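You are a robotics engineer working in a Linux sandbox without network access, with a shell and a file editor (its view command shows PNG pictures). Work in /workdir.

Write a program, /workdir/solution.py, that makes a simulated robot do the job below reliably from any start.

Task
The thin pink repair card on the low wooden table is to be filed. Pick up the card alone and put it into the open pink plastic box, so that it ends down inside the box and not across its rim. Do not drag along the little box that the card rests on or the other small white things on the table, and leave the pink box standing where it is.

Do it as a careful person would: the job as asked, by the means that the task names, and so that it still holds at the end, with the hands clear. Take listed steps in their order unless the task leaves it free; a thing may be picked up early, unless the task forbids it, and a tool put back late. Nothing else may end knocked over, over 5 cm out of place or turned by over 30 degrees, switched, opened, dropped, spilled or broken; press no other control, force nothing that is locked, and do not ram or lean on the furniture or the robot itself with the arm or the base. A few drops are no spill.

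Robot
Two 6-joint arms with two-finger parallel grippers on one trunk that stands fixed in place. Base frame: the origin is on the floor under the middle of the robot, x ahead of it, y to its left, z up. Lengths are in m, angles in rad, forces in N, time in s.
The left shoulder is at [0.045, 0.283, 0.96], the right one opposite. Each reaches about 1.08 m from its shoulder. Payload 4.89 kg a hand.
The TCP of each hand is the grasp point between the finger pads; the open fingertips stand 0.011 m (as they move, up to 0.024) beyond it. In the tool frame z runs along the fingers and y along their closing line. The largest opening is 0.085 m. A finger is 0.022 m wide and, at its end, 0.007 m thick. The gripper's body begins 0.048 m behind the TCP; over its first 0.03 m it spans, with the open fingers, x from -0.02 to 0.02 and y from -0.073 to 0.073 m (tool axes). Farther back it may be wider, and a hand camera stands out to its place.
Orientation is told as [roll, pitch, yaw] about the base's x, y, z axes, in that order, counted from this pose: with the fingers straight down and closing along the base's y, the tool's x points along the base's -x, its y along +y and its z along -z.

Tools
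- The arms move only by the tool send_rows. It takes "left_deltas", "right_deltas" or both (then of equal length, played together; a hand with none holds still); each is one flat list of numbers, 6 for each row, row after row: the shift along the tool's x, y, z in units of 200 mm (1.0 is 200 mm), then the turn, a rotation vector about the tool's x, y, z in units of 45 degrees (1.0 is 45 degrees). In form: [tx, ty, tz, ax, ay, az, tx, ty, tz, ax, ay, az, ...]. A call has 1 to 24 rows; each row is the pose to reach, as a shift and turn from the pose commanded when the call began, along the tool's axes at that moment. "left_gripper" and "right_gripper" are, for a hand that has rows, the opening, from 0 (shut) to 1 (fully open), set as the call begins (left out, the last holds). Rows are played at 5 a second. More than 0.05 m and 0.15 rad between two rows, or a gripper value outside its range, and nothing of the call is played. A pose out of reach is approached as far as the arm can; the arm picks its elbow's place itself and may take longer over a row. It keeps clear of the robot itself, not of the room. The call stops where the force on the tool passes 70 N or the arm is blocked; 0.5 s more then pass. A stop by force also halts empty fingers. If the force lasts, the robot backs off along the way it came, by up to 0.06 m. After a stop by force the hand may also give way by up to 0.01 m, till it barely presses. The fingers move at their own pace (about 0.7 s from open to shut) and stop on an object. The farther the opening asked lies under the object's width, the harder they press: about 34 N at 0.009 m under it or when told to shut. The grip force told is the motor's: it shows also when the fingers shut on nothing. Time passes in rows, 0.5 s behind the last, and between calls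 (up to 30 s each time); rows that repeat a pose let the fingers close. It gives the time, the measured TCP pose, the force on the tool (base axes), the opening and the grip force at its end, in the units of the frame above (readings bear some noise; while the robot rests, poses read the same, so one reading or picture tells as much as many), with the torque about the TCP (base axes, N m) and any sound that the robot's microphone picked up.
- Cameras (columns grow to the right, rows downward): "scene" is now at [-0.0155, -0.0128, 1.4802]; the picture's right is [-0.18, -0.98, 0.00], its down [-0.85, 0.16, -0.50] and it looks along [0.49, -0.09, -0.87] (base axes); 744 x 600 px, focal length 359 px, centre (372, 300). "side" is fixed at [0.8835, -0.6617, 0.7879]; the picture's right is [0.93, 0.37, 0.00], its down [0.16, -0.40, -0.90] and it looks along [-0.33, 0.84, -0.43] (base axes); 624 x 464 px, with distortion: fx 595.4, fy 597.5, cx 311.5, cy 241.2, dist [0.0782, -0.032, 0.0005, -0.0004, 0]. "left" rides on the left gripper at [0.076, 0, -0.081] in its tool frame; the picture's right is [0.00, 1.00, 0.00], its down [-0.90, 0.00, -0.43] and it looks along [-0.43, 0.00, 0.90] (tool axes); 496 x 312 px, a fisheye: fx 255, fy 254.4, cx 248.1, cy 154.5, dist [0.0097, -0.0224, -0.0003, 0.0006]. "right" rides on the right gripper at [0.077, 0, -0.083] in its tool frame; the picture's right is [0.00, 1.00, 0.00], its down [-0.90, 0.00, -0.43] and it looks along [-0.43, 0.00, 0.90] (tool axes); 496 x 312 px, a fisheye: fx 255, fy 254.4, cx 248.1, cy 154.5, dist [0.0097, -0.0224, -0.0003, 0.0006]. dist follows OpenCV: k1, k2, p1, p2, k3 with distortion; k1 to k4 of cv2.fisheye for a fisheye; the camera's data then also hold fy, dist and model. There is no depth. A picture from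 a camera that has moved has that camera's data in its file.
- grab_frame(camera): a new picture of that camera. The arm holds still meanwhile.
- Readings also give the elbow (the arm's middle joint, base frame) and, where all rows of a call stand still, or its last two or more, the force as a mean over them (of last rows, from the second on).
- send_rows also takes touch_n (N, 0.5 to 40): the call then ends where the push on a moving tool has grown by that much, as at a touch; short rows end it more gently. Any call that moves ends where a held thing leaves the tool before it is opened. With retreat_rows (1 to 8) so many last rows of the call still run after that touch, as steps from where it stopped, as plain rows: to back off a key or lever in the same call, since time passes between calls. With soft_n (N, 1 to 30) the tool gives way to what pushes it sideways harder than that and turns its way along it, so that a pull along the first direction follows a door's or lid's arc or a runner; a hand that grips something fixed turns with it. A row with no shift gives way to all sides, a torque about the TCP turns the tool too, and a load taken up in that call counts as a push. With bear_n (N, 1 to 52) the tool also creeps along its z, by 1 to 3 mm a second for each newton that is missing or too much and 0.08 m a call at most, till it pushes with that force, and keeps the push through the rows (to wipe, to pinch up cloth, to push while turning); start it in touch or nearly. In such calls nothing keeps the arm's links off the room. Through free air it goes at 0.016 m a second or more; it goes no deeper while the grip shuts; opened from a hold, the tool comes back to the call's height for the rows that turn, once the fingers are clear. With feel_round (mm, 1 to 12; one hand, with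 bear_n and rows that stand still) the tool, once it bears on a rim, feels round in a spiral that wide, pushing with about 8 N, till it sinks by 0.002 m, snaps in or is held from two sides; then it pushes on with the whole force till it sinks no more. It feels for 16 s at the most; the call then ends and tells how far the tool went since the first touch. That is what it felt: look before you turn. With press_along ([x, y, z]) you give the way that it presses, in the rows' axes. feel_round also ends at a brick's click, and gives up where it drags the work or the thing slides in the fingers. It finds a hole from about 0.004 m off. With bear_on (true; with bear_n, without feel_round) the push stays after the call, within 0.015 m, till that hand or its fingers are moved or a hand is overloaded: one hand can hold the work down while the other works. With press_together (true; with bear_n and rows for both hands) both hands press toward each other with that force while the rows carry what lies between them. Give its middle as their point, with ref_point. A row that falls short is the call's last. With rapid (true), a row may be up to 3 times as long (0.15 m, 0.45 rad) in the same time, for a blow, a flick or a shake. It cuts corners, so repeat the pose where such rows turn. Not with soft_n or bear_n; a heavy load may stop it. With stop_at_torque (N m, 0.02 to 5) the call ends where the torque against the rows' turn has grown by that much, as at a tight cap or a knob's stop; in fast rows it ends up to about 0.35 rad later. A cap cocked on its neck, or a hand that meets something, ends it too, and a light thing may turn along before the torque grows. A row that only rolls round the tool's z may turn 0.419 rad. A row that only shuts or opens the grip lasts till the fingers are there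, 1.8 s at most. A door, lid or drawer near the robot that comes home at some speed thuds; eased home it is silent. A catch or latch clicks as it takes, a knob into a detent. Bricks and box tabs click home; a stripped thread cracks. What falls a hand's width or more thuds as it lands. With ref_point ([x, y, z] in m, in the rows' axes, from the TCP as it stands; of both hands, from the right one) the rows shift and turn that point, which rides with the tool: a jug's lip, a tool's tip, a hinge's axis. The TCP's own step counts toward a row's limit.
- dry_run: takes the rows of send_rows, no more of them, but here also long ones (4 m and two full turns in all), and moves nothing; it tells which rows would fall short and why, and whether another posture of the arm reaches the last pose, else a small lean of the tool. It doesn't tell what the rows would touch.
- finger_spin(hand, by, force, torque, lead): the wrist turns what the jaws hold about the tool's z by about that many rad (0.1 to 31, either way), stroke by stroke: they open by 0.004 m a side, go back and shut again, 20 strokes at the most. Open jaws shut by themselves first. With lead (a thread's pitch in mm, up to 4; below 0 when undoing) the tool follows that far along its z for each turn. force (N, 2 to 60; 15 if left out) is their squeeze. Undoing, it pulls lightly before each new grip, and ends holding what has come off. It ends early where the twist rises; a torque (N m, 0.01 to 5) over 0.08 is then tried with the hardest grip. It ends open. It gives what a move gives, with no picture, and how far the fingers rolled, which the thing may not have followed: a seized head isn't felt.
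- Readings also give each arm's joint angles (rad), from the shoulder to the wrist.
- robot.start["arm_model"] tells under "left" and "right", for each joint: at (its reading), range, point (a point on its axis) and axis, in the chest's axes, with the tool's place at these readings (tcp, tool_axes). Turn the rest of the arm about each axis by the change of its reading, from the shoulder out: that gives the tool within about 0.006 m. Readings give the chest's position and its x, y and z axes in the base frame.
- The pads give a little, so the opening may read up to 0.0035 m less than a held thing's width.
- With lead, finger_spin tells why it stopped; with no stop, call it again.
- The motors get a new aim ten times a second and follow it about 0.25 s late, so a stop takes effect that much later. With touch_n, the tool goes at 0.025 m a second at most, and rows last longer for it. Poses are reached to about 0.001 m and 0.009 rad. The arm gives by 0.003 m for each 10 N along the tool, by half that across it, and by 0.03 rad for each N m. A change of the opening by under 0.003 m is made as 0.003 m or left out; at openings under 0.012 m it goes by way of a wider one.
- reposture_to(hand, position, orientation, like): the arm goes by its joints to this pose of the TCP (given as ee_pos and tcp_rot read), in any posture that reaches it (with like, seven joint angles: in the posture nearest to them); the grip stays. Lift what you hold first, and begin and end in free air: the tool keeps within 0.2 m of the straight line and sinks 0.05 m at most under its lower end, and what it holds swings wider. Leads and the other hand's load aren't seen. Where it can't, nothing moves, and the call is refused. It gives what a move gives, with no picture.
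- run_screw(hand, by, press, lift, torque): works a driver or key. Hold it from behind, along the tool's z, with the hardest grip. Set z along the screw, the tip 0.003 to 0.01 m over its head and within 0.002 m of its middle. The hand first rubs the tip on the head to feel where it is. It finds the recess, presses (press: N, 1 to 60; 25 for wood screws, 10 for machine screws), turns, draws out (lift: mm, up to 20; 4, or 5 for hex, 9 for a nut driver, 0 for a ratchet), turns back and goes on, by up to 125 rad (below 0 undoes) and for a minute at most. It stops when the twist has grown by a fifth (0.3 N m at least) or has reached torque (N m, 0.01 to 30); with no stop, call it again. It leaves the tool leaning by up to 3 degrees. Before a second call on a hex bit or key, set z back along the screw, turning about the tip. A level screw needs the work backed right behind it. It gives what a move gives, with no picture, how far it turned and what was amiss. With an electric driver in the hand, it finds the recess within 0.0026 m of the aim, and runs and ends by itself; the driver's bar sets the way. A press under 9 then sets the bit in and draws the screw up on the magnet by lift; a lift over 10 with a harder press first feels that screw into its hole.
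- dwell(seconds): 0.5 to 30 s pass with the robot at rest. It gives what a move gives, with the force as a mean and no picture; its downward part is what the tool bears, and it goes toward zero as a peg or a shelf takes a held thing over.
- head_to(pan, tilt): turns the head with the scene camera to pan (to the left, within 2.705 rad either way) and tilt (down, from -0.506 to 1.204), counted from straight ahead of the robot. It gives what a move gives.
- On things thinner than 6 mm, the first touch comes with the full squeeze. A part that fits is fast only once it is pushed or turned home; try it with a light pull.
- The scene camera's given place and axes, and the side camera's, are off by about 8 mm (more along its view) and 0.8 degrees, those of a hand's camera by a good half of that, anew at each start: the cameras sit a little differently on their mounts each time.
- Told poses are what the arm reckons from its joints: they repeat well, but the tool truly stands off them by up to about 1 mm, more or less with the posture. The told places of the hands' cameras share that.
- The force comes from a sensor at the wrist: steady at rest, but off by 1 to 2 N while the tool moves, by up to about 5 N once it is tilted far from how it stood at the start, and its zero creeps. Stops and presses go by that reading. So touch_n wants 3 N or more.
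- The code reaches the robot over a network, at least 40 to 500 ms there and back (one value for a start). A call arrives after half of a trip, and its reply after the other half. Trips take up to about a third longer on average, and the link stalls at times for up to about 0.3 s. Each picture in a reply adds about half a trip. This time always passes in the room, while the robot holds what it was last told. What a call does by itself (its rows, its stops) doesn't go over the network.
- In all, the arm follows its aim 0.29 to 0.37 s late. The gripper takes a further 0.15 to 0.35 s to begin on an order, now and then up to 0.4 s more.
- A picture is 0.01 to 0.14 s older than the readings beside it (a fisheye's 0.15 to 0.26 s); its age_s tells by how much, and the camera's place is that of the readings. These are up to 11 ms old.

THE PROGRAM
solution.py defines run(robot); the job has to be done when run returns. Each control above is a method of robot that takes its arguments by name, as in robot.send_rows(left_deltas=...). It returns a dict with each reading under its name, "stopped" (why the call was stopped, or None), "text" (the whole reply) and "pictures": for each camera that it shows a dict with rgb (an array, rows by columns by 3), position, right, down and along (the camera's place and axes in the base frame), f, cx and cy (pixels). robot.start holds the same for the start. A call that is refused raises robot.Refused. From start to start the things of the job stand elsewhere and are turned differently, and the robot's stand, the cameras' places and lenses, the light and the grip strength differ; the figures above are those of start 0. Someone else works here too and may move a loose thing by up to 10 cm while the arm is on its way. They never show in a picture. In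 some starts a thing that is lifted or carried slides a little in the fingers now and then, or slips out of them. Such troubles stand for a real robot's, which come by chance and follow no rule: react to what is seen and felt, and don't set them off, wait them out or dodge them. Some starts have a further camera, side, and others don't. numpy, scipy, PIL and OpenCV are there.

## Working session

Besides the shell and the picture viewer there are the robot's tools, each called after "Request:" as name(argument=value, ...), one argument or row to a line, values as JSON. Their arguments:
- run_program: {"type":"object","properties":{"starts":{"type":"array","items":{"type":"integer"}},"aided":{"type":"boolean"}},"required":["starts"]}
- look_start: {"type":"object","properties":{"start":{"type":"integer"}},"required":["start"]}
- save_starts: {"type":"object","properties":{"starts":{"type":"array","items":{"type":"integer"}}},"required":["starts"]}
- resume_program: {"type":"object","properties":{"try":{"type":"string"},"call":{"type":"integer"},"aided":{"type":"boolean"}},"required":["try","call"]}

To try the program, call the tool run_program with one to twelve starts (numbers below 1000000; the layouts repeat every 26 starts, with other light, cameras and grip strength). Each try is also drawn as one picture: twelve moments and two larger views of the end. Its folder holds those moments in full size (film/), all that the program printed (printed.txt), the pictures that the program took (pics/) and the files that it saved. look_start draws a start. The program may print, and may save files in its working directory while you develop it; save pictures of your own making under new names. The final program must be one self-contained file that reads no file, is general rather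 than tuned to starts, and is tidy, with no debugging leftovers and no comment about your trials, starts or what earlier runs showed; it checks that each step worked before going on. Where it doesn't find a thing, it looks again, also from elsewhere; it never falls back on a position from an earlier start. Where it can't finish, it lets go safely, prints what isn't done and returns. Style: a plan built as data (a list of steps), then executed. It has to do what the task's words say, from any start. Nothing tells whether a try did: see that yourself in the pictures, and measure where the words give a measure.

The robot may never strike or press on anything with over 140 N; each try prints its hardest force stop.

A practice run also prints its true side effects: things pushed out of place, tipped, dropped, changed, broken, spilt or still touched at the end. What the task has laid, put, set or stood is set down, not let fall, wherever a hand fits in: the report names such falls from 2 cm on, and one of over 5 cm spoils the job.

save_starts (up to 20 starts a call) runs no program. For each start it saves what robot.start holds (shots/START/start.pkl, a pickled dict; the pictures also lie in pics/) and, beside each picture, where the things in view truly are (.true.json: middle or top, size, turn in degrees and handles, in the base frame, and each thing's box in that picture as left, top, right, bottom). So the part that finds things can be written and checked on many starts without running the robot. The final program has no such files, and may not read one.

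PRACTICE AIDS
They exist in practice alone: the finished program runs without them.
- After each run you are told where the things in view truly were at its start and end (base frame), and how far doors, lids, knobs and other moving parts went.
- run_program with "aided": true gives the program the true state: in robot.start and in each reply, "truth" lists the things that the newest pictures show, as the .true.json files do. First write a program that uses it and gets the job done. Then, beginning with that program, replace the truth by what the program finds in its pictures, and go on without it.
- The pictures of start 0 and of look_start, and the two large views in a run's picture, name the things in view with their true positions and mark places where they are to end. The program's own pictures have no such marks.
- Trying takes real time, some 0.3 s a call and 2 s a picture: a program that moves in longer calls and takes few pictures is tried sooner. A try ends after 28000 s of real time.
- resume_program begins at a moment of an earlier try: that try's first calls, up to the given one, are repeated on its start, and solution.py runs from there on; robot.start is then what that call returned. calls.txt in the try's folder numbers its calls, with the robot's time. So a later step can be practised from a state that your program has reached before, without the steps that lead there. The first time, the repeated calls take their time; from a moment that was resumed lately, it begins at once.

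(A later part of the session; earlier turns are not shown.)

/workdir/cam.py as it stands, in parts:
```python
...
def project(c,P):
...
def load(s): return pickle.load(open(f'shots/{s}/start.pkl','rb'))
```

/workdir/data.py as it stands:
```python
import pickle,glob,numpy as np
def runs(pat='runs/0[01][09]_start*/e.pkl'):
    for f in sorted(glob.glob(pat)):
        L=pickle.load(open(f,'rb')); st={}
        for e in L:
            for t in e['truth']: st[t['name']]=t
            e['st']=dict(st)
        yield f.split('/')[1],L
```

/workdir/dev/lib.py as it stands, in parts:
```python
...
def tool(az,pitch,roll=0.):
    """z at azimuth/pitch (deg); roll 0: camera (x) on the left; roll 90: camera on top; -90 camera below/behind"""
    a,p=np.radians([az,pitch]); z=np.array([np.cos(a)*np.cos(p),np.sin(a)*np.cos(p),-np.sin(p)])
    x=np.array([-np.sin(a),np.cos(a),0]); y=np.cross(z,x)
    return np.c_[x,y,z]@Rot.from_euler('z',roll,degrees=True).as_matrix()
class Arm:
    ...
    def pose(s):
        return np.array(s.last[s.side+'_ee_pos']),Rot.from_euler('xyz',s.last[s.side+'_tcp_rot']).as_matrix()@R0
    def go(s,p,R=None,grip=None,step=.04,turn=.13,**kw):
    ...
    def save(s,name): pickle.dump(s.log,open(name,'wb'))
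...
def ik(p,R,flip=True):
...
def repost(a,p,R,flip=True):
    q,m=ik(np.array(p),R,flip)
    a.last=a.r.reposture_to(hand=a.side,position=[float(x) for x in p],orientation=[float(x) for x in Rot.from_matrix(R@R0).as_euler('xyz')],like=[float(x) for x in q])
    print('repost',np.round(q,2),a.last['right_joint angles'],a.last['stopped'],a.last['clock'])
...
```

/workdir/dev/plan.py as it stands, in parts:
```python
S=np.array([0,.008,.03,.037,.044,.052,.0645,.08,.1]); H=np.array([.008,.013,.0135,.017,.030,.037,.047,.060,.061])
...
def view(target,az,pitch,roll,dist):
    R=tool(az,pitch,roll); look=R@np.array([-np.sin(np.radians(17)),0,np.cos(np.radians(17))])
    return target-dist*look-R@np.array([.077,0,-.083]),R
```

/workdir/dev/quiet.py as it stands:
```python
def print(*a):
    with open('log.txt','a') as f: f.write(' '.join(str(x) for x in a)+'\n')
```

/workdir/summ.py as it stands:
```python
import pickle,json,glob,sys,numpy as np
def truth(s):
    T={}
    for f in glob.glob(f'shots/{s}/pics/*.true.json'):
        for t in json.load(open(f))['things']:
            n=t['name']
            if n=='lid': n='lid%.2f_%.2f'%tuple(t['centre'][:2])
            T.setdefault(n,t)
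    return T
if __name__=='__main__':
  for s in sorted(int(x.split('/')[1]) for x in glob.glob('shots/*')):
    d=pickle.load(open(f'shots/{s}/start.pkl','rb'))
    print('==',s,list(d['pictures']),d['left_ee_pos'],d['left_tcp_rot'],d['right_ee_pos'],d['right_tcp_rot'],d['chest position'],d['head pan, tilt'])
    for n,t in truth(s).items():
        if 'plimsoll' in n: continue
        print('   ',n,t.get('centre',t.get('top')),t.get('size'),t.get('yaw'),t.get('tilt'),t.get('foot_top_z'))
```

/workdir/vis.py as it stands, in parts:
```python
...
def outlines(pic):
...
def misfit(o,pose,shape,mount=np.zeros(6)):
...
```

```bash
cd /workdir && cat > t2.py <<'EOF'
exec(open('dev/lib.py').read()); exec(open('dev/plan.py').read())
from summ import truth
from cam import load
np.set_printoptions(precision=3,suppress=True,linewidth=200)
C=[];Bx=[];Lh=[];Rh=[]
for s in range(26):
    T=truth(s); d=load(s); C.append(T['index card']['centre']); Bx.append(np.array(T['pink box']['top'])+[0,0,.063]); Lh.append(d['left_ee_pos']); Rh.append(d['right_ee_pos'])
C,Bx,Lh,Rh=map(np.array,(C,Bx,Lh,Rh))
print('left',Lh.min(0),Lh.max(0),'right',Rh.min(0),Rh.max(0)); D=Lh-C; print('left-card u',(D@U).min(),(D@U).max(),'v',(D@V).min(),(D@V).max())
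for nm,T,vs in (('card',C,[(45,75,90,.22),(45,65,90,.22),(15,35,90,.22),(75,35,90,.22),(80,35,90,.22),(45,35,0,.2),(45,60,0,.22),(70,35,0,.2),(45,40,45,.22)]),('box',Bx,[(25,50,90,.24),(25,55,90,.24),(10,45,90,.26),(50,45,90,.26),(-5,45,90,.26),(25,50,0,.24),(20,45,90,.3)])):
    for v in vs:
        o=[view(t,*v) for t in T]; q,m=ik(np.array([x[0] for x in o]),np.array([x[1] for x in o]))
        P=np.array([x[0] for x in o]); W=P-.242*o[0][1][:,2]
        dl=min(np.linalg.norm((p+(w-p)*k)[:2]-l[:2]) for p,w,l in zip(P,W,Lh) for k in np.linspace(0,1,5))
        print(nm,v,'marg %.3f'%m.min(),'tcp z %.3f'%P[0,2],'wrist xmin %.2f z %.2f'%(W[:,0].min(),W[0,2]),'left dist %.2f'%dl,'q5',q[:,4].min().round(2),q[:,4].max().round(2),'q6',q[:,5].min().round(2),q[:,5].max().round(2))
print([ (j['range']) for j in d['arm_model']['right']['joints']] if 'joints' in d['arm_model']['right'] else d['arm_model']['right'])
EOF
python t2.py
```

```text
left [0.478 0.168 0.583] [0.695 0.371 0.675] right [ 0.531 -0.394  0.583] [ 0.731 -0.173  0.681]
left-card u 0.015202795795510803 0.19063598820789315 v -0.2419012298439179 -0.07891311678041871
card (45, 75, 90, 0.22) marg -0.004 tcp z 0.450 wrist xmin 0.50 z 0.68 left dist 0.14 q5 -1.0 -0.46 q6 -1.53 -1.48
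card (45, 65, 90, 0.22) marg 0.057 tcp z 0.440 wrist xmin 0.46 z 0.66 left dist 0.15 q5 -0.4 -0.1 q6 -1.5 -1.41
card (15, 35, 90, 0.22) marg 0.098 tcp z 0.393 wrist xmin 0.28 z 0.53 left dist 0.14 q5 0.36 0.76 q6 -2.06 -1.89
card (75, 35, 90, 0.22) marg 0.079 tcp z 0.393 wrist xmin 0.50 z 0.53 left dist 0.22 q5 -0.04 0.24 q6 -0.81 -0.67
card (80, 35, 90, 0.22) marg 0.051 tcp z 0.393 wrist xmin 0.52 z 0.53 left dist 0.22 q5 -0.26 0.06 q6 -0.74 -0.64
card (45, 35, 0, 0.2) marg 0.141 tcp z 0.392 wrist xmin 0.39 z 0.53 left dist 0.18 q5 0.59 0.82 q6 -1.37 -1.14
card (45, 60, 0, 0.22) marg 0.076 tcp z 0.440 wrist xmin 0.46 z 0.65 left dist 0.16 q5 -0.24 0.03 q6 -1.47 -1.36
card (70, 35, 0, 0.2) marg 0.085 tcp z 0.392 wrist xmin 0.50 z 0.53 left dist 0.20 q5 0.08 0.32 q6 -0.89 -0.73
card (45, 40, 45, 0.22) marg 0.155 tcp z 0.405 wrist xmin 0.38 z 0.56 left dist 0.19 q5 0.49 0.72 q6 -1.39 -1.18
box (25, 50, 90, 0.24) marg 0.015 tcp z 0.475 wrist xmin 0.60 z 0.66 left dist 0.33 q5 -0.38 0.03 q6 -1.5 -1.36
box (25, 55, 90, 0.24) marg -0.012 tcp z 0.483 wrist xmin 0.62 z 0.68 left dist 0.33 q5 -0.69 -0.16 q6 -1.51 -1.39
box (10, 45, 90, 0.26) marg 0.034 tcp z 0.483 wrist xmin 0.55 z 0.65 left dist 0.29 q5 -0.19 0.19 q6 -1.76 -1.6
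box (50, 45, 90, 0.26) marg 0.004 tcp z 0.483 wrist xmin 0.65 z 0.65 left dist 0.38 q5 -0.59 -0.11 q6 -1.07 -0.96
box (-5, 45, 90, 0.26) marg -0.015 tcp z 0.483 wrist xmin 0.54 z 0.65 left dist 0.22 q5 -0.59 -0.01 q6 -2.01 -1.86
box (25, 50, 0, 0.24) marg 0.011 tcp z 0.479 wrist xmin 0.61 z 0.66 left dist 0.34 q5 -0.41 0.01 q6 -1.49 -1.36
box (20, 45, 90, 0.3) marg 0.079 tcp z 0.519 wrist xmin 0.54 z 0.69 left dist 0.32 q5 -0.05 0.25 q6 -1.58 -1.42
{'at': [0.07313, 0.83636, 0.0, 1.95756, 2.79375, 1.57045, 0.0733], 'range': [[-2.96706, 2.96706], [-1.65806, 1.95477], [0.0, 0.0], [0.03491, 2.86234], [-1.15192, 4.76475], [-2.96706, 2.96706], [-3.05433, 3.05433]], 'point': [[0.06, -0.42, 0.0], [0.0499, -0.2824, 0.0], [0.0499, -0.2824, 0.0], [0.3741, -0.39, 0.2848], [0.5073, -0.3802, -0.0838], [0.498, -0.2536, -0.0838], [0.5977, -0.2462, -0.1838]], 'axis': [[0.0, 0.0, 1.0], [-0.0731, 0.9973, 0.0], [0.0, 0.0, 0.0], [-0.0731, 0.9973, 0.0], [0.0731, -0.9973, 0.0], [-0.9973, -0.0731, 0.0003], [-0.0003, 0.0003, -1.0]], 'slides': [False, False, False, False, False, False, False], 'tcp': [0.5977, -0.2462, -0.3258], 'tool_axes': [[-1.0, 0.0002, 0.0003], [0.0002, 1.0, 0.0003], [-0.0003, 0.0003, -1.0]]}
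```

```bash
cd /workdir && python - <<'EOF'
from data import *; from cam import *
ims=[]
for name,L in runs():
    for tag in ('lifted','carried'):
        e=[e for e in L if e['tag']==tag and e['cam']=='scene'][0]; c=e['pic']
        x,y=project(c,np.array(e['st']['index card']['centre'])*.5+.5*np.array(e['st']['pink box']['top'])).astype(int)
        ims.append(c['rgb'][y-80:y+80,x-80:x+80,::-1])
cv2.imwrite('o.png',cv2.resize(np.vstack([np.hstack(ims[i:i+8]) for i in range(0,32,8)]),None,fx=1.5,fy=1.5,interpolation=cv2.INTER_CUBIC))
EOF
```

```text
(no output)
```

View /workdir/o.png

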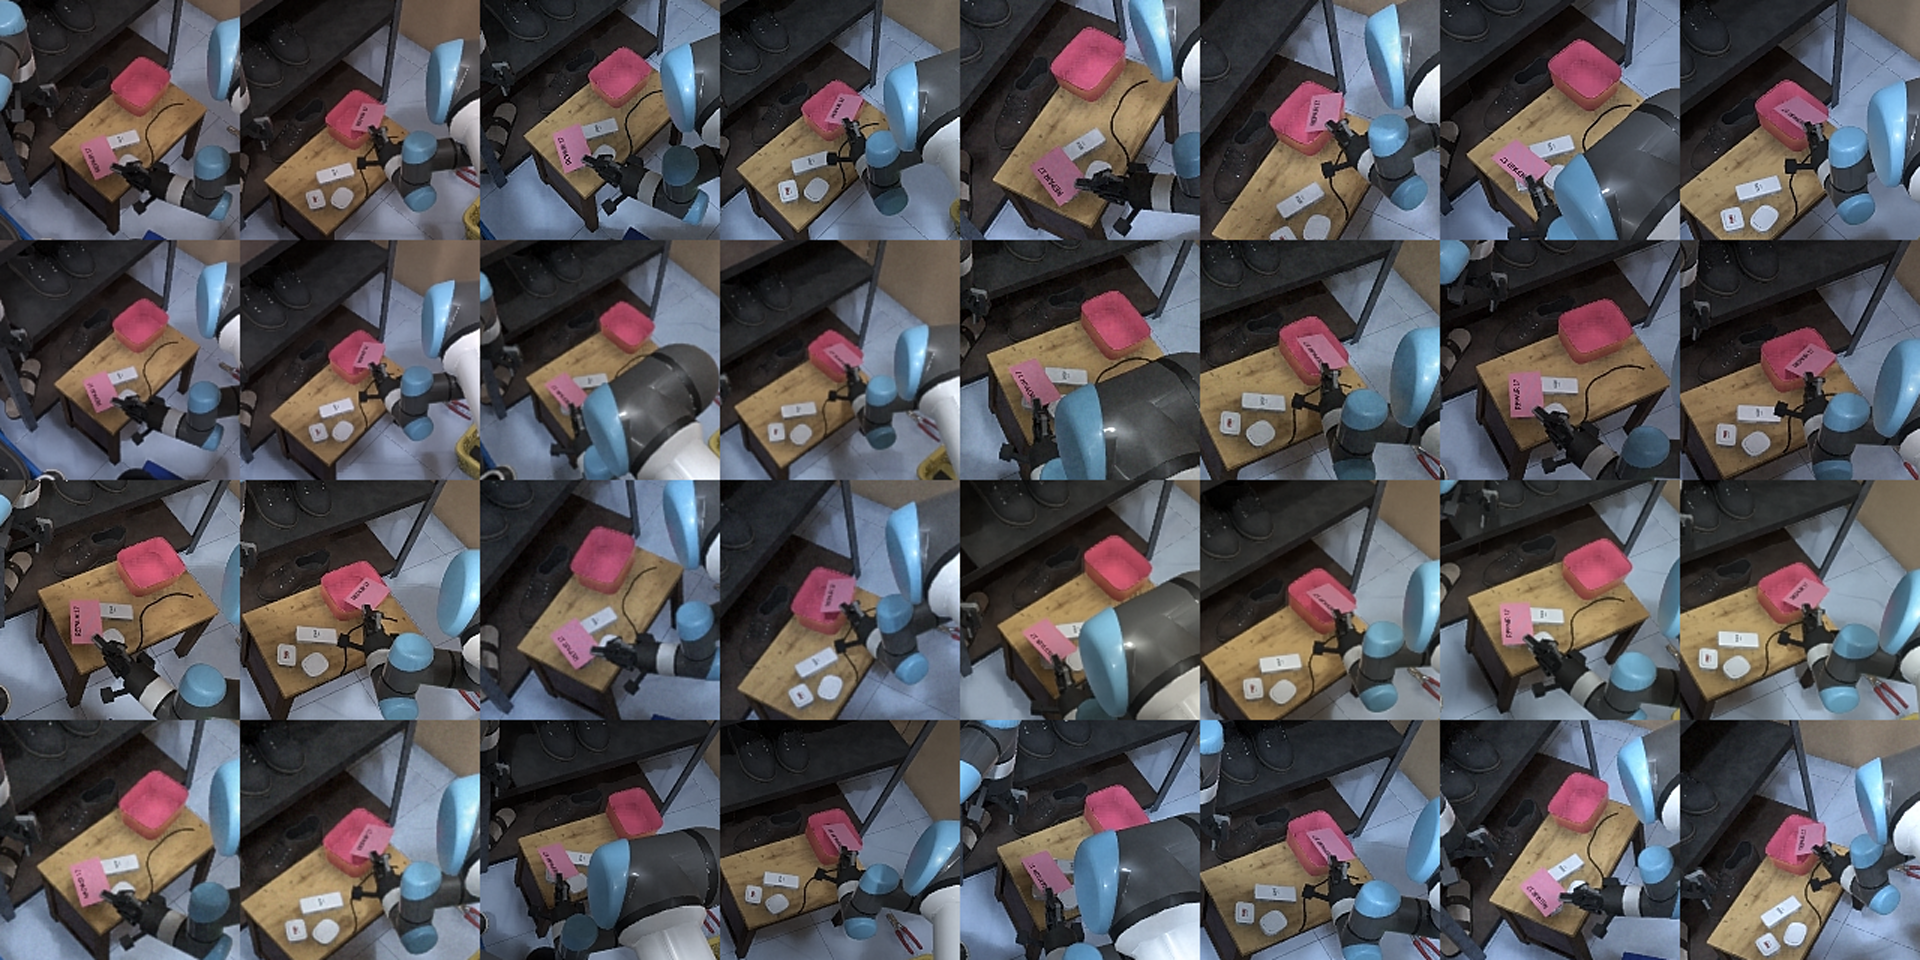

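```bash
cd /workdir && cat > dev/a3.py <<'EOF'
def run(robot):
    a=Arm(robot); st={}
    def see(tag,*cams):
        a.last=robot.dwell(seconds=.6)
        for cm in cams:
            o=robot.grab_frame(camera=cm); p,R=a.pose()
            a.log.append(dict(tag=tag,cam=cm,pic=o['pictures'][cm],truth=o['truth'],p=p,R=R,w=a.last['right_grip_width']))
    for t in robot.start['truth']: st[t['name']]=t
    a.log.append(dict(tag='start',cam='scene',pic=robot.start['pictures']['scene'],truth=robot.start['truth']))
    c=np.array(st['index card']['centre']); b=np.array(st['pink box']['top'])+[0,0,.063]
    repost(a,[.55,-.22,.6],tool(35,30,90))
    for nm,t,v in [('m',(b+c)/2,(35,45,90,.33)),('b',b,(10,45,90,.26)),('b',b,(25,50,90,.24)),('b',b,(45,42,90,.24)),('b',b,(25,48,20,.24)),
        ('c',c,(78,35,90,.22)),('c',c,(45,58,90,.21)),('c',c,(20,35,90,.22)),('c',c,(45,55,0,.22)),('c',c,(70,35,0,.22)),('c',c,(25,30,0,.22))]:
        a.go(*view(t,*v)); see(nm+'%d_%d_%d'%v[:3],'right')
    a.save('e.pkl')
EOF
cat dev/quiet.py dev/lib.py dev/plan.py dev/a3.py > solution.py; python - <<'EOF'
from summ import truth
from cam import *
for s in range(26):
    T=truth(s); d=load(s); D=np.array(d['left_ee_pos'])-T['index card']['centre']; print(s,np.round([D@U,D@V,D[2]],2),d['pictures']['scene'].get('model'),round(d['pictures']['scene']['f']),end=' | ')
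EOF
```

```text
0 [ 0.07 -0.17  0.32] None 359 | 1 [ 0.1  -0.11  0.28] None 307 | 2 [ 0.08 -0.2   0.3 ] None 382 | 3 [ 0.15 -0.09  0.34] None 336 | 4 [ 0.08 -0.21  0.29] None 361 | 5 [ 0.1  -0.18  0.34] None 352 | 6 [ 0.03 -0.18  0.34] None 349 | 7 [ 0.14 -0.19  0.32] None 284 | 8 [ 0.06 -0.13  0.33] None 330 | 9 [ 0.03 -0.12  0.34] None 325 | 10 [ 0.12 -0.19  0.32] None 285 | 11 [ 0.04 -0.18  0.32] None 279 | 12 [ 0.12 -0.14  0.28] None 340 | 13 [ 0.14 -0.08  0.29] None 354 | 14 [ 0.11 -0.14  0.34] None 317 | 15 [ 0.19 -0.21  0.25] None 341 | 16 [ 0.04 -0.22  0.29] None 343 | 17 [ 0.03 -0.24  0.25] None 294 | 18 [ 0.13 -0.11  0.3 ] None 312 | 19 [ 0.02 -0.17  0.34] None 355 | 20 [ 0.04 -0.18  0.27] None 332 | 21 [ 0.03 -0.18  0.32] None 289 | 22 [ 0.13 -0.08  0.27] None 320 | 23 [ 0.16 -0.12  0.3 ] None 365 | 24 [ 0.02 -0.15  0.33] None 353 | 25 [ 0.02 -0.16  0.32] None 329 | 
```

Request:
run_program(
  starts=[17,19,20,21,22,23,24,25,4,18],
  aided=true,
)

```text
start 17: the program ran to its end; ended at 46 s after 34 calls; force stops 0; side effects: none; picture: runs/011_start17/film.png
truly, at the start (base frame, m): index card middle [0.648, 0.061, 0.33], turned 45.0 degrees; pink box top [0.902, -0.06, 0.304], turned 135.0 degrees; grey running shoe middle [0.339, 0.281, 0.287], turned 130.0 degrees; lid middle [0.648, 0.061, 0.324], turned 15.0 degrees; black plimsoll middle [0.496, 0.388, 0.25], turned -136.0 degrees; empty tack box middle [0.648, 0.061, 0.313], turned 15.0 degrees; lid middle [0.651, -0.014, 0.322], turned 145.0 degrees; black cable middle [0.788, -0.111, 0.303]; empty earphone case middle [0.651, -0.014, 0.312], turned 145.0 degrees; black and white sneaker middle [0.392, 0.443, 0.214], turned -150.0 degrees; black school shoe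 middle [0.466, 0.383, 0.148], turned -134.0 degrees; power bank middle [0.739, 0.002, 0.311], turned 17.0 degrees
truly, at the end (base frame, m): index card middle [0.648, 0.061, 0.33], turned 45.0 degrees; pink box top [0.902, -0.06, 0.304], turned 135.0 degrees; lid middle [0.651, -0.014, 0.322], turned 145.0 degrees; lid middle [0.648, 0.061, 0.324], turned 15.0 degrees; empty earphone case middle [0.651, -0.014, 0.312], turned 145.0 degrees; empty tack box middle [0.648, 0.061, 0.313], turned 15.0 degrees; power bank middle [0.739, 0.002, 0.311], turned 17.0 degrees; low wooden table top [0.792, -0.028, 0.3], turned 45.0 degrees; black cable middle [0.788, -0.111, 0.303]; grey running shoe middle [0.339, 0.281, 0.287], turned 130.0 degrees; black tub middle [0.417, -0.033, 0.079], turned 45.0 degrees; black plimsoll middle [0.496, 0.388, 0.25], turned -136.0 degrees; pink lunch box middle [0.902, -0.06, 0.334], turned 135.0 degrees; blue scrubbing brush middle [0.498, -0.142, 0.017], turned 57.0 degrees; black and white sneaker middle [0.392, 0.443, 0.214], turned -150.0 degrees; black school shoe middle [0.466, 0.383, 0.148], turned -134.0 degrees

start 19: the program ran to its end; ended at 45 s after 34 calls; force stops 0; side effects: none; picture: runs/011_start19/film.png
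truly, at the start (base frame, m): index card middle [0.612, 0.096, 0.33], turned 45.0 degrees; pink box top [0.866, -0.025, 0.304], turned 135.0 degrees; lid middle [0.612, 0.096, 0.324], turned 15.0 degrees; empty tack box middle [0.612, 0.096, 0.313], turned 15.0 degrees; black cable middle [0.752, -0.075, 0.303]; lid middle [0.615, 0.021, 0.322], turned 145.0 degrees; empty earphone case middle [0.615, 0.021, 0.312], turned 145.0 degrees
truly, at the end (base frame, m): index card middle [0.612, 0.096, 0.33], turned 45.0 degrees; lid middle [0.615, 0.021, 0.322], turned 145.0 degrees; lid middle [0.612, 0.096, 0.324], turned 15.0 degrees; empty earphone case middle [0.615, 0.021, 0.312], turned 145.0 degrees; empty tack box middle [0.612, 0.096, 0.313], turned 15.0 degrees; power bank middle [0.703, 0.038, 0.311], turned 17.0 degrees; black cable middle [0.752, -0.075, 0.303]; low wooden table top [0.757, 0.007, 0.3], turned 45.0 degrees; black tub middle [0.382, 0.003, 0.079], turned 45.0 degrees; pink lunch box middle [0.866, -0.025, 0.334], turned 135.0 degrees; grey running shoe middle [0.304, 0.317, 0.287], turned 130.0 degrees; black plimsoll middle [0.461, 0.423, 0.25], turned -136.0 degrees; blue scrubbing brush middle [0.463, -0.107, 0.017], turned 57.0 degrees; black school shoe middle [0.43, 0.419, 0.148], turned -133.0 degrees

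start 20: the program ran to its end; ended at 52 s after 34 calls; force stops 0; side effects: none; picture: runs/011_start20/film.png
truly, at the start (base frame, m): index card middle [0.577, 0.132, 0.33], turned 45.0 degrees; pink box top [0.831, 0.01, 0.304], turned 135.0 degrees; lid middle [0.577, 0.132, 0.324], turned 15.0 degrees; empty tack box middle [0.577, 0.132, 0.313], turned 15.0 degrees; lid middle [0.58, 0.057, 0.322], turned 145.0 degrees; empty earphone case middle [0.58, 0.057, 0.312], turned 145.0 degrees; black plimsoll middle [0.426, 0.458, 0.25], turned -136.0 degrees; grey running shoe middle [0.269, 0.352, 0.287], turned 130.0 degrees; power bank middle [0.668, 0.073, 0.311], turned 17.0 degrees; black cable middle [0.717, -0.04, 0.303]; pink lunch box middle [0.831, 0.01, 0.334], turned 135.0 degrees
truly, at the end (base frame, m): index card middle [0.577, 0.132, 0.33], turned 45.0 degrees; pink box top [0.831, 0.01, 0.304], turned 135.0 degrees; lid middle [0.58, 0.057, 0.322], turned 145.0 degrees; lid middle [0.577, 0.132, 0.324], turned 15.0 degrees; empty earphone case middle [0.58, 0.057, 0.312], turned 145.0 degrees; empty tack box middle [0.577, 0.132, 0.313], turned 15.0 degrees; power bank middle [0.668, 0.073, 0.311], turned 17.0 degrees; low wooden table top [0.721, 0.042, 0.3], turned 45.0 degrees; black cable middle [0.717, -0.04, 0.303]; black tub middle [0.346, 0.038, 0.079], turned 45.0 degrees; pink lunch box middle [0.831, 0.01, 0.334], turned 135.0 degrees; grey running shoe middle [0.269, 0.352, 0.287], turned 130.0 degrees; black plimsoll middle [0.426, 0.458, 0.25], turned -136.0 degrees; blue scrubbing brush middle [0.428, -0.072, 0.017], turned 57.0 degrees; black school shoe middle [0.395, 0.454, 0.148], turned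 -134.0 degrees

start 21: the program ran to its end; ended at 46 s after 34 calls; force stops 0; side effects: none; picture: runs/011_start21/film.png
truly, at the start (base frame, m): index card middle [0.612, 0.096, 0.33], turned 45.0 degrees; pink box top [0.866, -0.025, 0.304], turned 135.0 degrees; lid middle [0.612, 0.096, 0.324], turned 15.0 degrees; empty tack box middle [0.612, 0.096, 0.313], turned 15.0 degrees; lid middle [0.615, 0.021, 0.322], turned 145.0 degrees; black cable middle [0.752, -0.075, 0.303]; empty earphone case middle [0.615, 0.021, 0.312], turned 145.0 degrees; power bank middle [0.703, 0.038, 0.311], turned 17.0 degrees; grey running shoe middle [0.304, 0.317, 0.287], turned 130.0 degrees; black plimsoll middle [0.461, 0.423, 0.25], turned -136.0 degrees
truly, at the end (base frame, m): index card middle [0.612, 0.096, 0.33], turned 45.0 degrees; lid middle [0.615, 0.021, 0.322], turned 145.0 degrees; lid middle [0.612, 0.096, 0.324], turned 15.0 degrees; empty earphone case middle [0.615, 0.021, 0.312], turned 145.0 degrees; empty tack box middle [0.612, 0.096, 0.313], turned 15.0 degrees; power bank middle [0.703, 0.038, 0.311], turned 17.0 degrees; black cable middle [0.752, -0.075, 0.303]; low wooden table top [0.757, 0.007, 0.3], turned 45.0 degrees; black tub middle [0.382, 0.003, 0.079], turned 45.0 degrees; pink lunch box middle [0.866, -0.025, 0.334], turned 135.0 degrees; grey running shoe middle [0.304, 0.317, 0.287], turned 130.0 degrees; black plimsoll middle [0.461, 0.423, 0.25], turned -136.0 degrees; blue scrubbing brush middle [0.463, -0.107, 0.017], turned 57.0 degrees; black school shoe middle [0.43, 0.419, 0.148], turned -133.0 degrees

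start 22: the program ran to its end; ended at 49 s after 34 calls; force stops 0; side effects: none; picture: runs/011_start22/film.png
truly, at the start (base frame, m): index card middle [0.577, 0.132, 0.33], turned 45.0 degrees; pink box top [0.831, 0.01, 0.304], turned 135.0 degrees; lid middle [0.577, 0.132, 0.324], turned 15.0 degrees; empty tack box middle [0.577, 0.132, 0.313], turned 15.0 degrees; black work shoe middle [0.955, 0.317, 0.519], turned -137.0 degrees; lid middle [0.58, 0.057, 0.322], turned 145.0 degrees; power bank middle [0.668, 0.073, 0.311], turned 17.0 degrees; empty earphone case middle [0.58, 0.057, 0.312], turned 145.0 degrees; black cable middle [0.717, -0.04, 0.303]; navy running shoe middle [0.864, 0.518, 0.368], turned 138.0 degrees; black plimsoll middle [0.426, 0.458, 0.25], turned -136.0 degrees; black work shoe middle [1.039, 0.234, 0.519], turned -137.0 degrees; pink lunch box middle [0.831, 0.01, 0.334], turned 135.0 degrees
truly, at the end (base frame, m): index card middle [0.577, 0.132, 0.33], turned 45.0 degrees; pink box top [0.831, 0.01, 0.304], turned 135.0 degrees; lid middle [0.58, 0.057, 0.322], turned 145.0 degrees; lid middle [0.577, 0.132, 0.324], turned 15.0 degrees; empty earphone case middle [0.58, 0.057, 0.312], turned 145.0 degrees; empty tack box middle [0.577, 0.132, 0.313], turned 15.0 degrees; power bank middle [0.668, 0.073, 0.311], turned 17.0 degrees; low wooden table top [0.721, 0.042, 0.3], turned 45.0 degrees; black cable middle [0.717, -0.04, 0.303]; black work shoe middle [0.955, 0.317, 0.519], turned -137.0 degrees; black tub middle [0.346, 0.038, 0.079], turned 45.0 degrees; pink lunch box middle [0.831, 0.01, 0.334], turned 135.0 degrees; grey running shoe middle [0.269, 0.352, 0.287], turned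 130.0 degrees; black plimsoll middle [0.426, 0.458, 0.25], turned -136.0 degrees; blue scrubbing brush middle [0.428, -0.072, 0.017], turned 57.0 degrees; navy running shoe middle [0.864, 0.518, 0.368], turned 138.0 degrees

start 23: the program ran to its end; ended at 43 s after 34 calls; force stops 0; side effects: none; picture: runs/011_start23/film.png
truly, at the start (base frame, m): index card middle [0.612, 0.096, 0.33], turned 45.0 degrees; pink box top [0.866, -0.025, 0.304], turned 135.0 degrees; black work shoe middle [0.99, 0.282, 0.519], turned -137.0 degrees; lid middle [0.612, 0.096, 0.324], turned 15.0 degrees; empty tack box middle [0.612, 0.096, 0.313], turned 15.0 degrees; black cable middle [0.752, -0.075, 0.303]; lid middle [0.615, 0.021, 0.322], turned 145.0 degrees; power bank middle [0.703, 0.038, 0.311], turned 17.0 degrees; navy running shoe middle [0.9, 0.482, 0.368], turned 138.0 degrees; empty earphone case middle [0.615, 0.021, 0.312], turned 145.0 degrees; pink lunch box middle [0.866, -0.025, 0.334], turned 135.0 degrees; black plimsoll middle [0.461, 0.423, 0.25], turned -136.0 degrees
truly, at the end (base frame, m): index card middle [0.612, 0.096, 0.33], turned 45.0 degrees; pink box top [0.866, -0.025, 0.304], turned 135.0 degrees; lid middle [0.615, 0.021, 0.322], turned 145.0 degrees; lid middle [0.612, 0.096, 0.324], turned 15.0 degrees; empty earphone case middle [0.615, 0.021, 0.312], turned 145.0 degrees; empty tack box middle [0.612, 0.096, 0.313], turned 15.0 degrees; power bank middle [0.703, 0.038, 0.311], turned 17.0 degrees; black cable middle [0.752, -0.075, 0.303]; low wooden table top [0.757, 0.007, 0.3], turned 45.0 degrees; black tub middle [0.382, 0.003, 0.079], turned 45.0 degrees; pink lunch box middle [0.866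, -0.025, 0.334], turned 135.0 degrees; black work shoe middle [0.99, 0.282, 0.519], turned -137.0 degrees; grey running shoe middle [0.304, 0.317, 0.287], turned 130.0 degrees; black plimsoll middle [0.461, 0.423, 0.25], turned -136.0 degrees; blue scrubbing brush middle [0.463, -0.107, 0.017], turned 57.0 degrees; navy running shoe middle [0.9, 0.482, 0.368], turned 138.0 degrees

start 24: the program ran to its end; ended at 45 s after 34 calls; force stops 0; side effects: none; picture: runs/011_start24/film.png
truly, at the start (base frame, m): index card middle [0.612, 0.096, 0.33], turned 45.0 degrees; pink box top [0.866, -0.025, 0.304], turned 135.0 degrees; lid middle [0.612, 0.096, 0.324], turned 15.0 degrees; black cable middle [0.752, -0.075, 0.303]; empty tack box middle [0.612, 0.096, 0.313], turned 15.0 degrees; lid middle [0.615, 0.021, 0.322], turned 145.0 degrees; empty earphone case middle [0.615, 0.021, 0.312], turned 145.0 degrees; pink lunch box middle [0.866, -0.025, 0.334], turned 135.0 degrees; power bank middle [0.703, 0.038, 0.311], turned 17.0 degrees
truly, at the end (base frame, m): index card middle [0.612, 0.096, 0.33], turned 45.0 degrees; pink box top [0.866, -0.025, 0.304], turned 135.0 degrees; lid middle [0.615, 0.021, 0.322], turned 145.0 degrees; lid middle [0.612, 0.096, 0.324], turned 15.0 degrees; empty earphone case middle [0.615, 0.021, 0.312], turned 145.0 degrees; empty tack box middle [0.612, 0.096, 0.313], turned 15.0 degrees; power bank middle [0.703, 0.038, 0.311], turned 17.0 degrees; black cable middle [0.752, -0.075, 0.303]; low wooden table top [0.757, 0.007, 0.3], turned 45.0 degrees; black tub middle [0.382, 0.003, 0.079], turned 45.0 degrees; pink lunch box middle [0.866, -0.025, 0.334], turned 135.0 degrees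; grey running shoe middle [0.304, 0.317, 0.287], turned 130.0 degrees; black plimsoll middle [0.461, 0.423, 0.25], turned -136.0 degrees; blue scrubbing brush middle [0.463, -0.107, 0.017], turned 57.0 degrees; black school shoe middle [0.43, 0.419, 0.148], turned -134.0 degrees

start 25: the program ran to its end; ended at 43 s after 34 calls; force stops 0; side effects: none; picture: runs/011_start25/film.png
truly, at the start (base frame, m): index card middle [0.612, 0.096, 0.33], turned 45.0 degrees; pink box top [0.866, -0.025, 0.304], turned 135.0 degrees; lid middle [0.612, 0.096, 0.324], turned 15.0 degrees; empty tack box middle [0.612, 0.096, 0.313], turned 15.0 degrees; lid middle [0.615, 0.021, 0.322], turned 145.0 degrees; black cable middle [0.752, -0.075, 0.303]; empty earphone case middle [0.615, 0.021, 0.312], turned 145.0 degrees; power bank middle [0.703, 0.038, 0.311], turned 17.0 degrees; grey running shoe middle [0.304, 0.317, 0.287], turned 130.0 degrees; black plimsoll middle [0.461, 0.423, 0.25], turned -136.0 degrees
truly, at the end (base frame, m): index card middle [0.612, 0.096, 0.33], turned 45.0 degrees; lid middle [0.615, 0.021, 0.322], turned 145.0 degrees; lid middle [0.612, 0.096, 0.324], turned 15.0 degrees; empty earphone case middle [0.615, 0.021, 0.312], turned 145.0 degrees; empty tack box middle [0.612, 0.096, 0.313], turned 15.0 degrees; power bank middle [0.703, 0.038, 0.311], turned 17.0 degrees; black cable middle [0.752, -0.075, 0.303]; low wooden table top [0.757, 0.007, 0.3], turned 45.0 degrees; black tub middle [0.382, 0.003, 0.079], turned 45.0 degrees; pink lunch box middle [0.866, -0.025, 0.334], turned 135.0 degrees; grey running shoe middle [0.304, 0.317, 0.287], turned 130.0 degrees; black plimsoll middle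 [0.461, 0.423, 0.25], turned -136.0 degrees; blue scrubbing brush middle [0.463, -0.107, 0.017], turned 57.0 degrees; black school shoe middle [0.43, 0.419, 0.148], turned -133.0 degrees

start 4: the program ran to its end; ended at 40 s after 34 calls; force stops 0; side effects: none; picture: runs/011_start4/film.png
truly, at the start (base frame, m): index card middle [0.612, 0.167, 0.33], turned 45.0 degrees; pink box top [0.907, 0.026, 0.304], turned 46.0 degrees; lid middle [0.612, 0.167, 0.324], turned 15.0 degrees; empty tack box middle [0.612, 0.167, 0.313], turned 15.0 degrees; black plimsoll middle [0.461, 0.494, 0.25], turned -136.0 degrees; grey running shoe middle [0.304, 0.387, 0.287], turned 130.0 degrees; lid middle [0.615, 0.092, 0.322], turned 145.0 degrees; empty earphone case middle [0.615, 0.092, 0.312], turned 145.0 degrees; black cable middle [0.752, -0.005, 0.303]; power bank middle [0.703, 0.108, 0.311], turned 17.0 degrees
truly, at the end (base frame, m): index card middle [0.612, 0.167, 0.33], turned 45.0 degrees; pink box top [0.907, 0.026, 0.304], turned 46.0 degrees; lid middle [0.615, 0.092, 0.322], turned 145.0 degrees; empty earphone case middle [0.615, 0.092, 0.312], turned 145.0 degrees; lid middle [0.612, 0.167, 0.324], turned 15.0 degrees; empty tack box middle [0.612, 0.167, 0.313], turned 15.0 degrees; power bank middle [0.703, 0.108, 0.311], turned 17.0 degrees; black cable middle [0.752, -0.005, 0.303]; low wooden table top [0.757, 0.078, 0.3], turned 45.0 degrees; black tub middle [0.382, 0.073, 0.079], turned 45.0 degrees; grey running shoe middle [0.304, 0.387, 0.287], turned 130.0 degrees; black plimsoll middle [0.461, 0.494, 0.25], turned -136.0 degrees; pink lunch box middle [0.907, 0.026, 0.334], turned 46.0 degrees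; blue scrubbing brush middle [0.463, -0.036, 0.017], turned 57.0 degrees; black school shoe middle [0.43, 0.489, 0.148], turned -134.0 degrees

start 18: the program ran to its end; ended at 39 s after 34 calls; force stops 0; side effects: none; picture: runs/011_start18/film.png
truly, at the start (base frame, m): index card middle [0.577, 0.132, 0.33], turned 45.0 degrees; pink box top [0.831, 0.011, 0.304], turned 135.0 degrees; lid middle [0.577, 0.132, 0.324], turned 15.0 degrees; empty tack box middle [0.577, 0.132, 0.313], turned 15.0 degrees; black cable middle [0.717, -0.04, 0.303]; black work shoe middle [0.955, 0.318, 0.519], turned -137.0 degrees; lid middle [0.58, 0.057, 0.322], turned 145.0 degrees; power bank middle [0.668, 0.073, 0.311], turned 17.0 degrees; empty earphone case middle [0.58, 0.057, 0.312], turned 145.0 degrees; pink lunch box middle [0.831, 0.011, 0.334], turned 135.0 degrees; black plimsoll middle [0.426, 0.458, 0.25], turned -136.0 degrees; navy running shoe middle [0.864, 0.518, 0.368], turned 138.0 degrees
truly, at the end (base frame, m): index card middle [0.577, 0.132, 0.33], turned 45.0 degrees; pink box top [0.831, 0.011, 0.304], turned 135.0 degrees; lid middle [0.58, 0.057, 0.322], turned 145.0 degrees; lid middle [0.577, 0.132, 0.324], turned 15.0 degrees; empty earphone case middle [0.58, 0.057, 0.312], turned 145.0 degrees; empty tack box middle [0.577, 0.132, 0.313], turned 15.0 degrees; power bank middle [0.668, 0.073, 0.311], turned 17.0 degrees; low wooden table top [0.721, 0.042, 0.3], turned 45.0 degrees; black cable middle [0.717, -0.04, 0.303]; black tub middle [0.346, 0.038, 0.079], turned 45.0 degrees; pink lunch box middle [0.831, 0.011, 0.334], turned 135.0 degrees; grey running shoe middle [0.269, 0.352, 0.287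], turned 130.0 degrees; black work shoe middle [0.955, 0.318, 0.519], turned -137.0 degrees; black plimsoll middle [0.426, 0.458, 0.25], turned -136.0 degrees; blue scrubbing brush middle [0.428, -0.071, 0.017], turned 57.0 degrees; navy running shoe middle [0.864, 0.518, 0.368], turned 138.0 degrees
```

```bash
cd /workdir && cat > t3.py <<'EOF'
from data import *; from vis import *
import sys
np.set_printoptions(precision=1,suppress=True,linewidth=200)
D=[]
for name,L in runs('runs/011_*/e.pkl'):
    st=L[1]['st']; obs=[]
    T={'card':np.r_[st['index card']['centre'],np.radians(st['index card']['yaw'])]+[0,0,.001,0],'box':np.r_[st['pink box']['top'],np.radians(st['pink box']['yaw'])]+[0,0,.063,0]}
    for e in L[1:]:
        for o in outlines(e['pic']):
            r=misfit(o,T[o['kind']],SHAPES[o['kind']])
            if np.median(abs(r))<10 and e['tag'][0] in ('m',o['kind'][0]): o['tag']=e['tag']; obs.append(o)
    D.append((name,T,obs))
tags=[e['tag'] for e in L[1:]]; print(list(enumerate(tags)))
def ev(idx,free=False,S0=(.0637,.0382,.0835,.067,5.7),v=False):
  E=[]
  for name,T,obs in D:
    obs=[o for o in obs if tags.index(o['tag']) in idx]
    def res(x):
        P={'card':x[6:10],'box':x[10:14]}; S={'card':(x[14],x[15],.001),'box':x[16:19]}
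        r=np.concatenate([misfit(o,P[o['kind']],S[o['kind']],x[:6])-x[19+(o['kind']=='box')] for o in obs])
        return np.r_[np.sign(r)*np.sqrt(np.log1p((r/.7)**2))*.7/2,x[:3]/.003,x[3:6]/.005,(x[14:19]-S0)/[1e-5,1e-5,1e-5,1e-5,.001]*(0.001 if free else 1),x[19:]/(.01 if free else .15)]
    x=np.r_[np.zeros(6),T['card'],T['box'],S0,0,0]
    s=least_squares(res,x,x_scale='jac'); x=s.x
    e=np.r_[(x[6:9]-T['card'][:3])*1e3,np.degrees(x[9]-T['card'][3]),(x[10:13]-T['box'][:3])*1e3,np.degrees(x[13]-T['box'][3])]; E.append(np.r_[e,x[14:18]*1e3,x[18],s.cost])
    if v: print(name,len(obs),e,x[19:],[round(float(np.median(abs(misfit(o,x[6:10] if o['kind']=='card' else x[10:14],(x[14],x[15],.001) if o['kind']=='card' else x[16:19],x[:6])))),2) for o in obs])
  print(idx,'mean',np.mean(E,0),'sd',np.std(E,0)[:8])
ev(range(11),True,v=True); ev(range(11))
for idx in ([0,2,5,10],[0,2,5,7,8],[0,1,3,5,6,10],[0,2,4,5,6,10],[0,2,6,10],[0,2,6,9],[0,2,5,6,10]): ev(idx)
EOF
python t3.py; grep -h "^go" runs/011_*/log.txt | awk -F'err' '{print $2}' | cut -d']' -f1 | tr -d '[' | awk '{m=($1^2+$2^2+$3^2)^.5; if(m>2.5)print NR%11,m}'
```

```text
[(0, 'm35_45_90'), (1, 'b10_45_90'), (2, 'b25_50_90'), (3, 'b45_42_90'), (4, 'b25_48_20'), (5, 'c78_35_90'), (6, 'c45_58_90'), (7, 'c20_35_90'), (8, 'c45_55_0'), (9, 'c70_35_0'), (10, 'c25_30_0')]
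011_start17 12 [ 1.   0.2  0.5 -0.1  1.  -0.2 -0.7  0. ] [0. 0.] [0.2, 0.18, 0.17, 0.18, 0.12, 0.16, 0.11, 0.14, 0.12, 0.11, 0.13, 0.11]
011_start18 12 [-0.2 -0.  -0.2 -0.  -0.1  0.3 -1.5  0.1] [0. 0.] [0.34, 0.31, 0.28, 0.2, 0.21, 0.21, 0.2, 0.34, 0.12, 0.2, 0.15, 0.18]
011_start19 12 [ 0.6  0.6  0.2 -0.1  1.   0.8 -1.6  0. ] [0. 0.] [0.16, 0.14, 0.19, 0.13, 0.18, 0.28, 0.16, 0.18, 0.14, 0.16, 0.18, 0.15]
011_start20 12 [ 0.4 -0.3  0.4 -0.   0.8  0.7 -1.4  0.2] [0. 0.] [0.18, 0.33, 0.16, 0.24, 0.21, 0.23, 0.18, 0.28, 0.14, 0.31, 0.42, 0.21]
011_start21 12 [-0.2  0.6  0.3  0.1 -0.1  0.8 -0.7  0.2] [0. 0.] [0.43, 0.15, 0.15, 0.21, 0.22, 0.21, 0.14, 0.16, 0.1, 0.11, 0.24, 0.19]
011_start22 12 [-0.   0.1  0.1  0.   0.1  1.3 -1.1  0.2] [0. 0.] [0.35, 0.28, 0.2, 0.36, 0.3, 0.2, 0.2, 0.24, 0.14, 0.25, 0.27, 0.16]
011_start23 12 [ 0.1 -0.3  0.2 -0.1  0.2 -0.2 -1.1  0.1] [0. 0.] [0.29, 0.26, 0.2, 0.13, 0.27, 0.18, 0.16, 0.19, 0.15, 0.15, 0.1, 0.18]
011_start24 12 [ 0.2  0.5  0.  -0.   0.5  0.6 -1.2 -0. ] [0. 0.] [0.28, 0.16, 0.25, 0.22, 0.17, 0.2, 0.16, 0.16, 0.12, 0.12, 0.15, 0.17]
011_start25 12 [ 0.3  0.3  0.4 -0.1  0.5  0.3 -1.2 -0. ] [0. 0.] [0.23, 0.3, 0.19, 0.2, 0.21, 0.14, 0.13, 0.19, 0.14, 0.12, 0.11, 0.14]
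011_start4 12 [ 0.1  1.3  0.1  0.1  0.3  1.7 -1.  -0.1] [0. 0.] [0.29, 0.23, 0.18, 0.25, 0.19, 0.22, 0.19, 0.13, 0.07, 0.13, 0.24, 0.27]
range(0, 11) mean [ 0.2  0.3  0.2 -0.   0.4  0.6 -1.2  0.1 63.8 38.3 83.2 67.   5.7 15.9] sd [0.4 0.5 0.2 0.1 0.4 0.6 0.3 0.1]
range(0, 11) mean [ 0.2  0.3  0.2 -0.   0.7  0.6 -1.6  0.1 63.7 38.2 83.5 67.   5.7 16.7] sd [0.4 0.5 0.2 0.1 0.3 0.6 0.2 0.1]
[0, 2, 5, 10] mean [ 0.6  0.5  0.2 -0.1  1.1  0.6 -2.6  0.  63.7 38.2 83.5 67.   5.7  9.8] sd [0.5 0.6 0.2 0.1 0.5 0.8 0.6 0.1]
[0, 2, 5, 7, 8] mean [ 0.2  0.3  0.3 -0.1  0.8  0.7 -2.2  0.1 63.7 38.2 83.5 67.   5.7 10.4] sd [0.4 0.5 0.3 0.1 0.4 0.6 0.3 0.1]
[0, 1, 3, 5, 6, 10] mean [ 0.1  0.1  0.2 -0.   0.6  0.6 -1.8  0.1 63.7 38.2 83.5 67.   5.7 12.1] sd [0.4 0.6 0.2 0.1 0.4 0.7 0.3 0.1]
[0, 2, 4, 5, 6, 10] mean [ 0.3  0.4  0.1 -0.   0.8  0.6 -1.7  0.1 63.7 38.2 83.5 67.   5.7 12.2] sd [0.4 0.5 0.2 0.1 0.4 0.6 0.3 0.1]
[0, 2, 6, 10] mean [-0.2 -0.4  0.7 -0.1  0.   0.2 -1.9  0.1 63.7 38.2 83.5 67.   5.7  9.8] sd [1.1 1.2 0.8 0.1 1.4 1.  0.7 0.1]
[0, 2, 6, 9] mean [-0.  -0.4  1.1 -0.1  0.2  0.1 -1.5  0.1 63.7 38.2 83.5 67.   5.7 10.2] sd [0.6 1.1 1.2 0.1 0.9 1.1 1.3 0.1]
[0, 2, 5, 6, 10] mean [ 0.3  0.2  0.2 -0.1  0.7  0.6 -2.3  0.1 63.7 38.2 83.5 67.   5.7 10.8] sd [0.4 0.6 0.2 0.1 0.4 0.7 0.5 0.1]
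```

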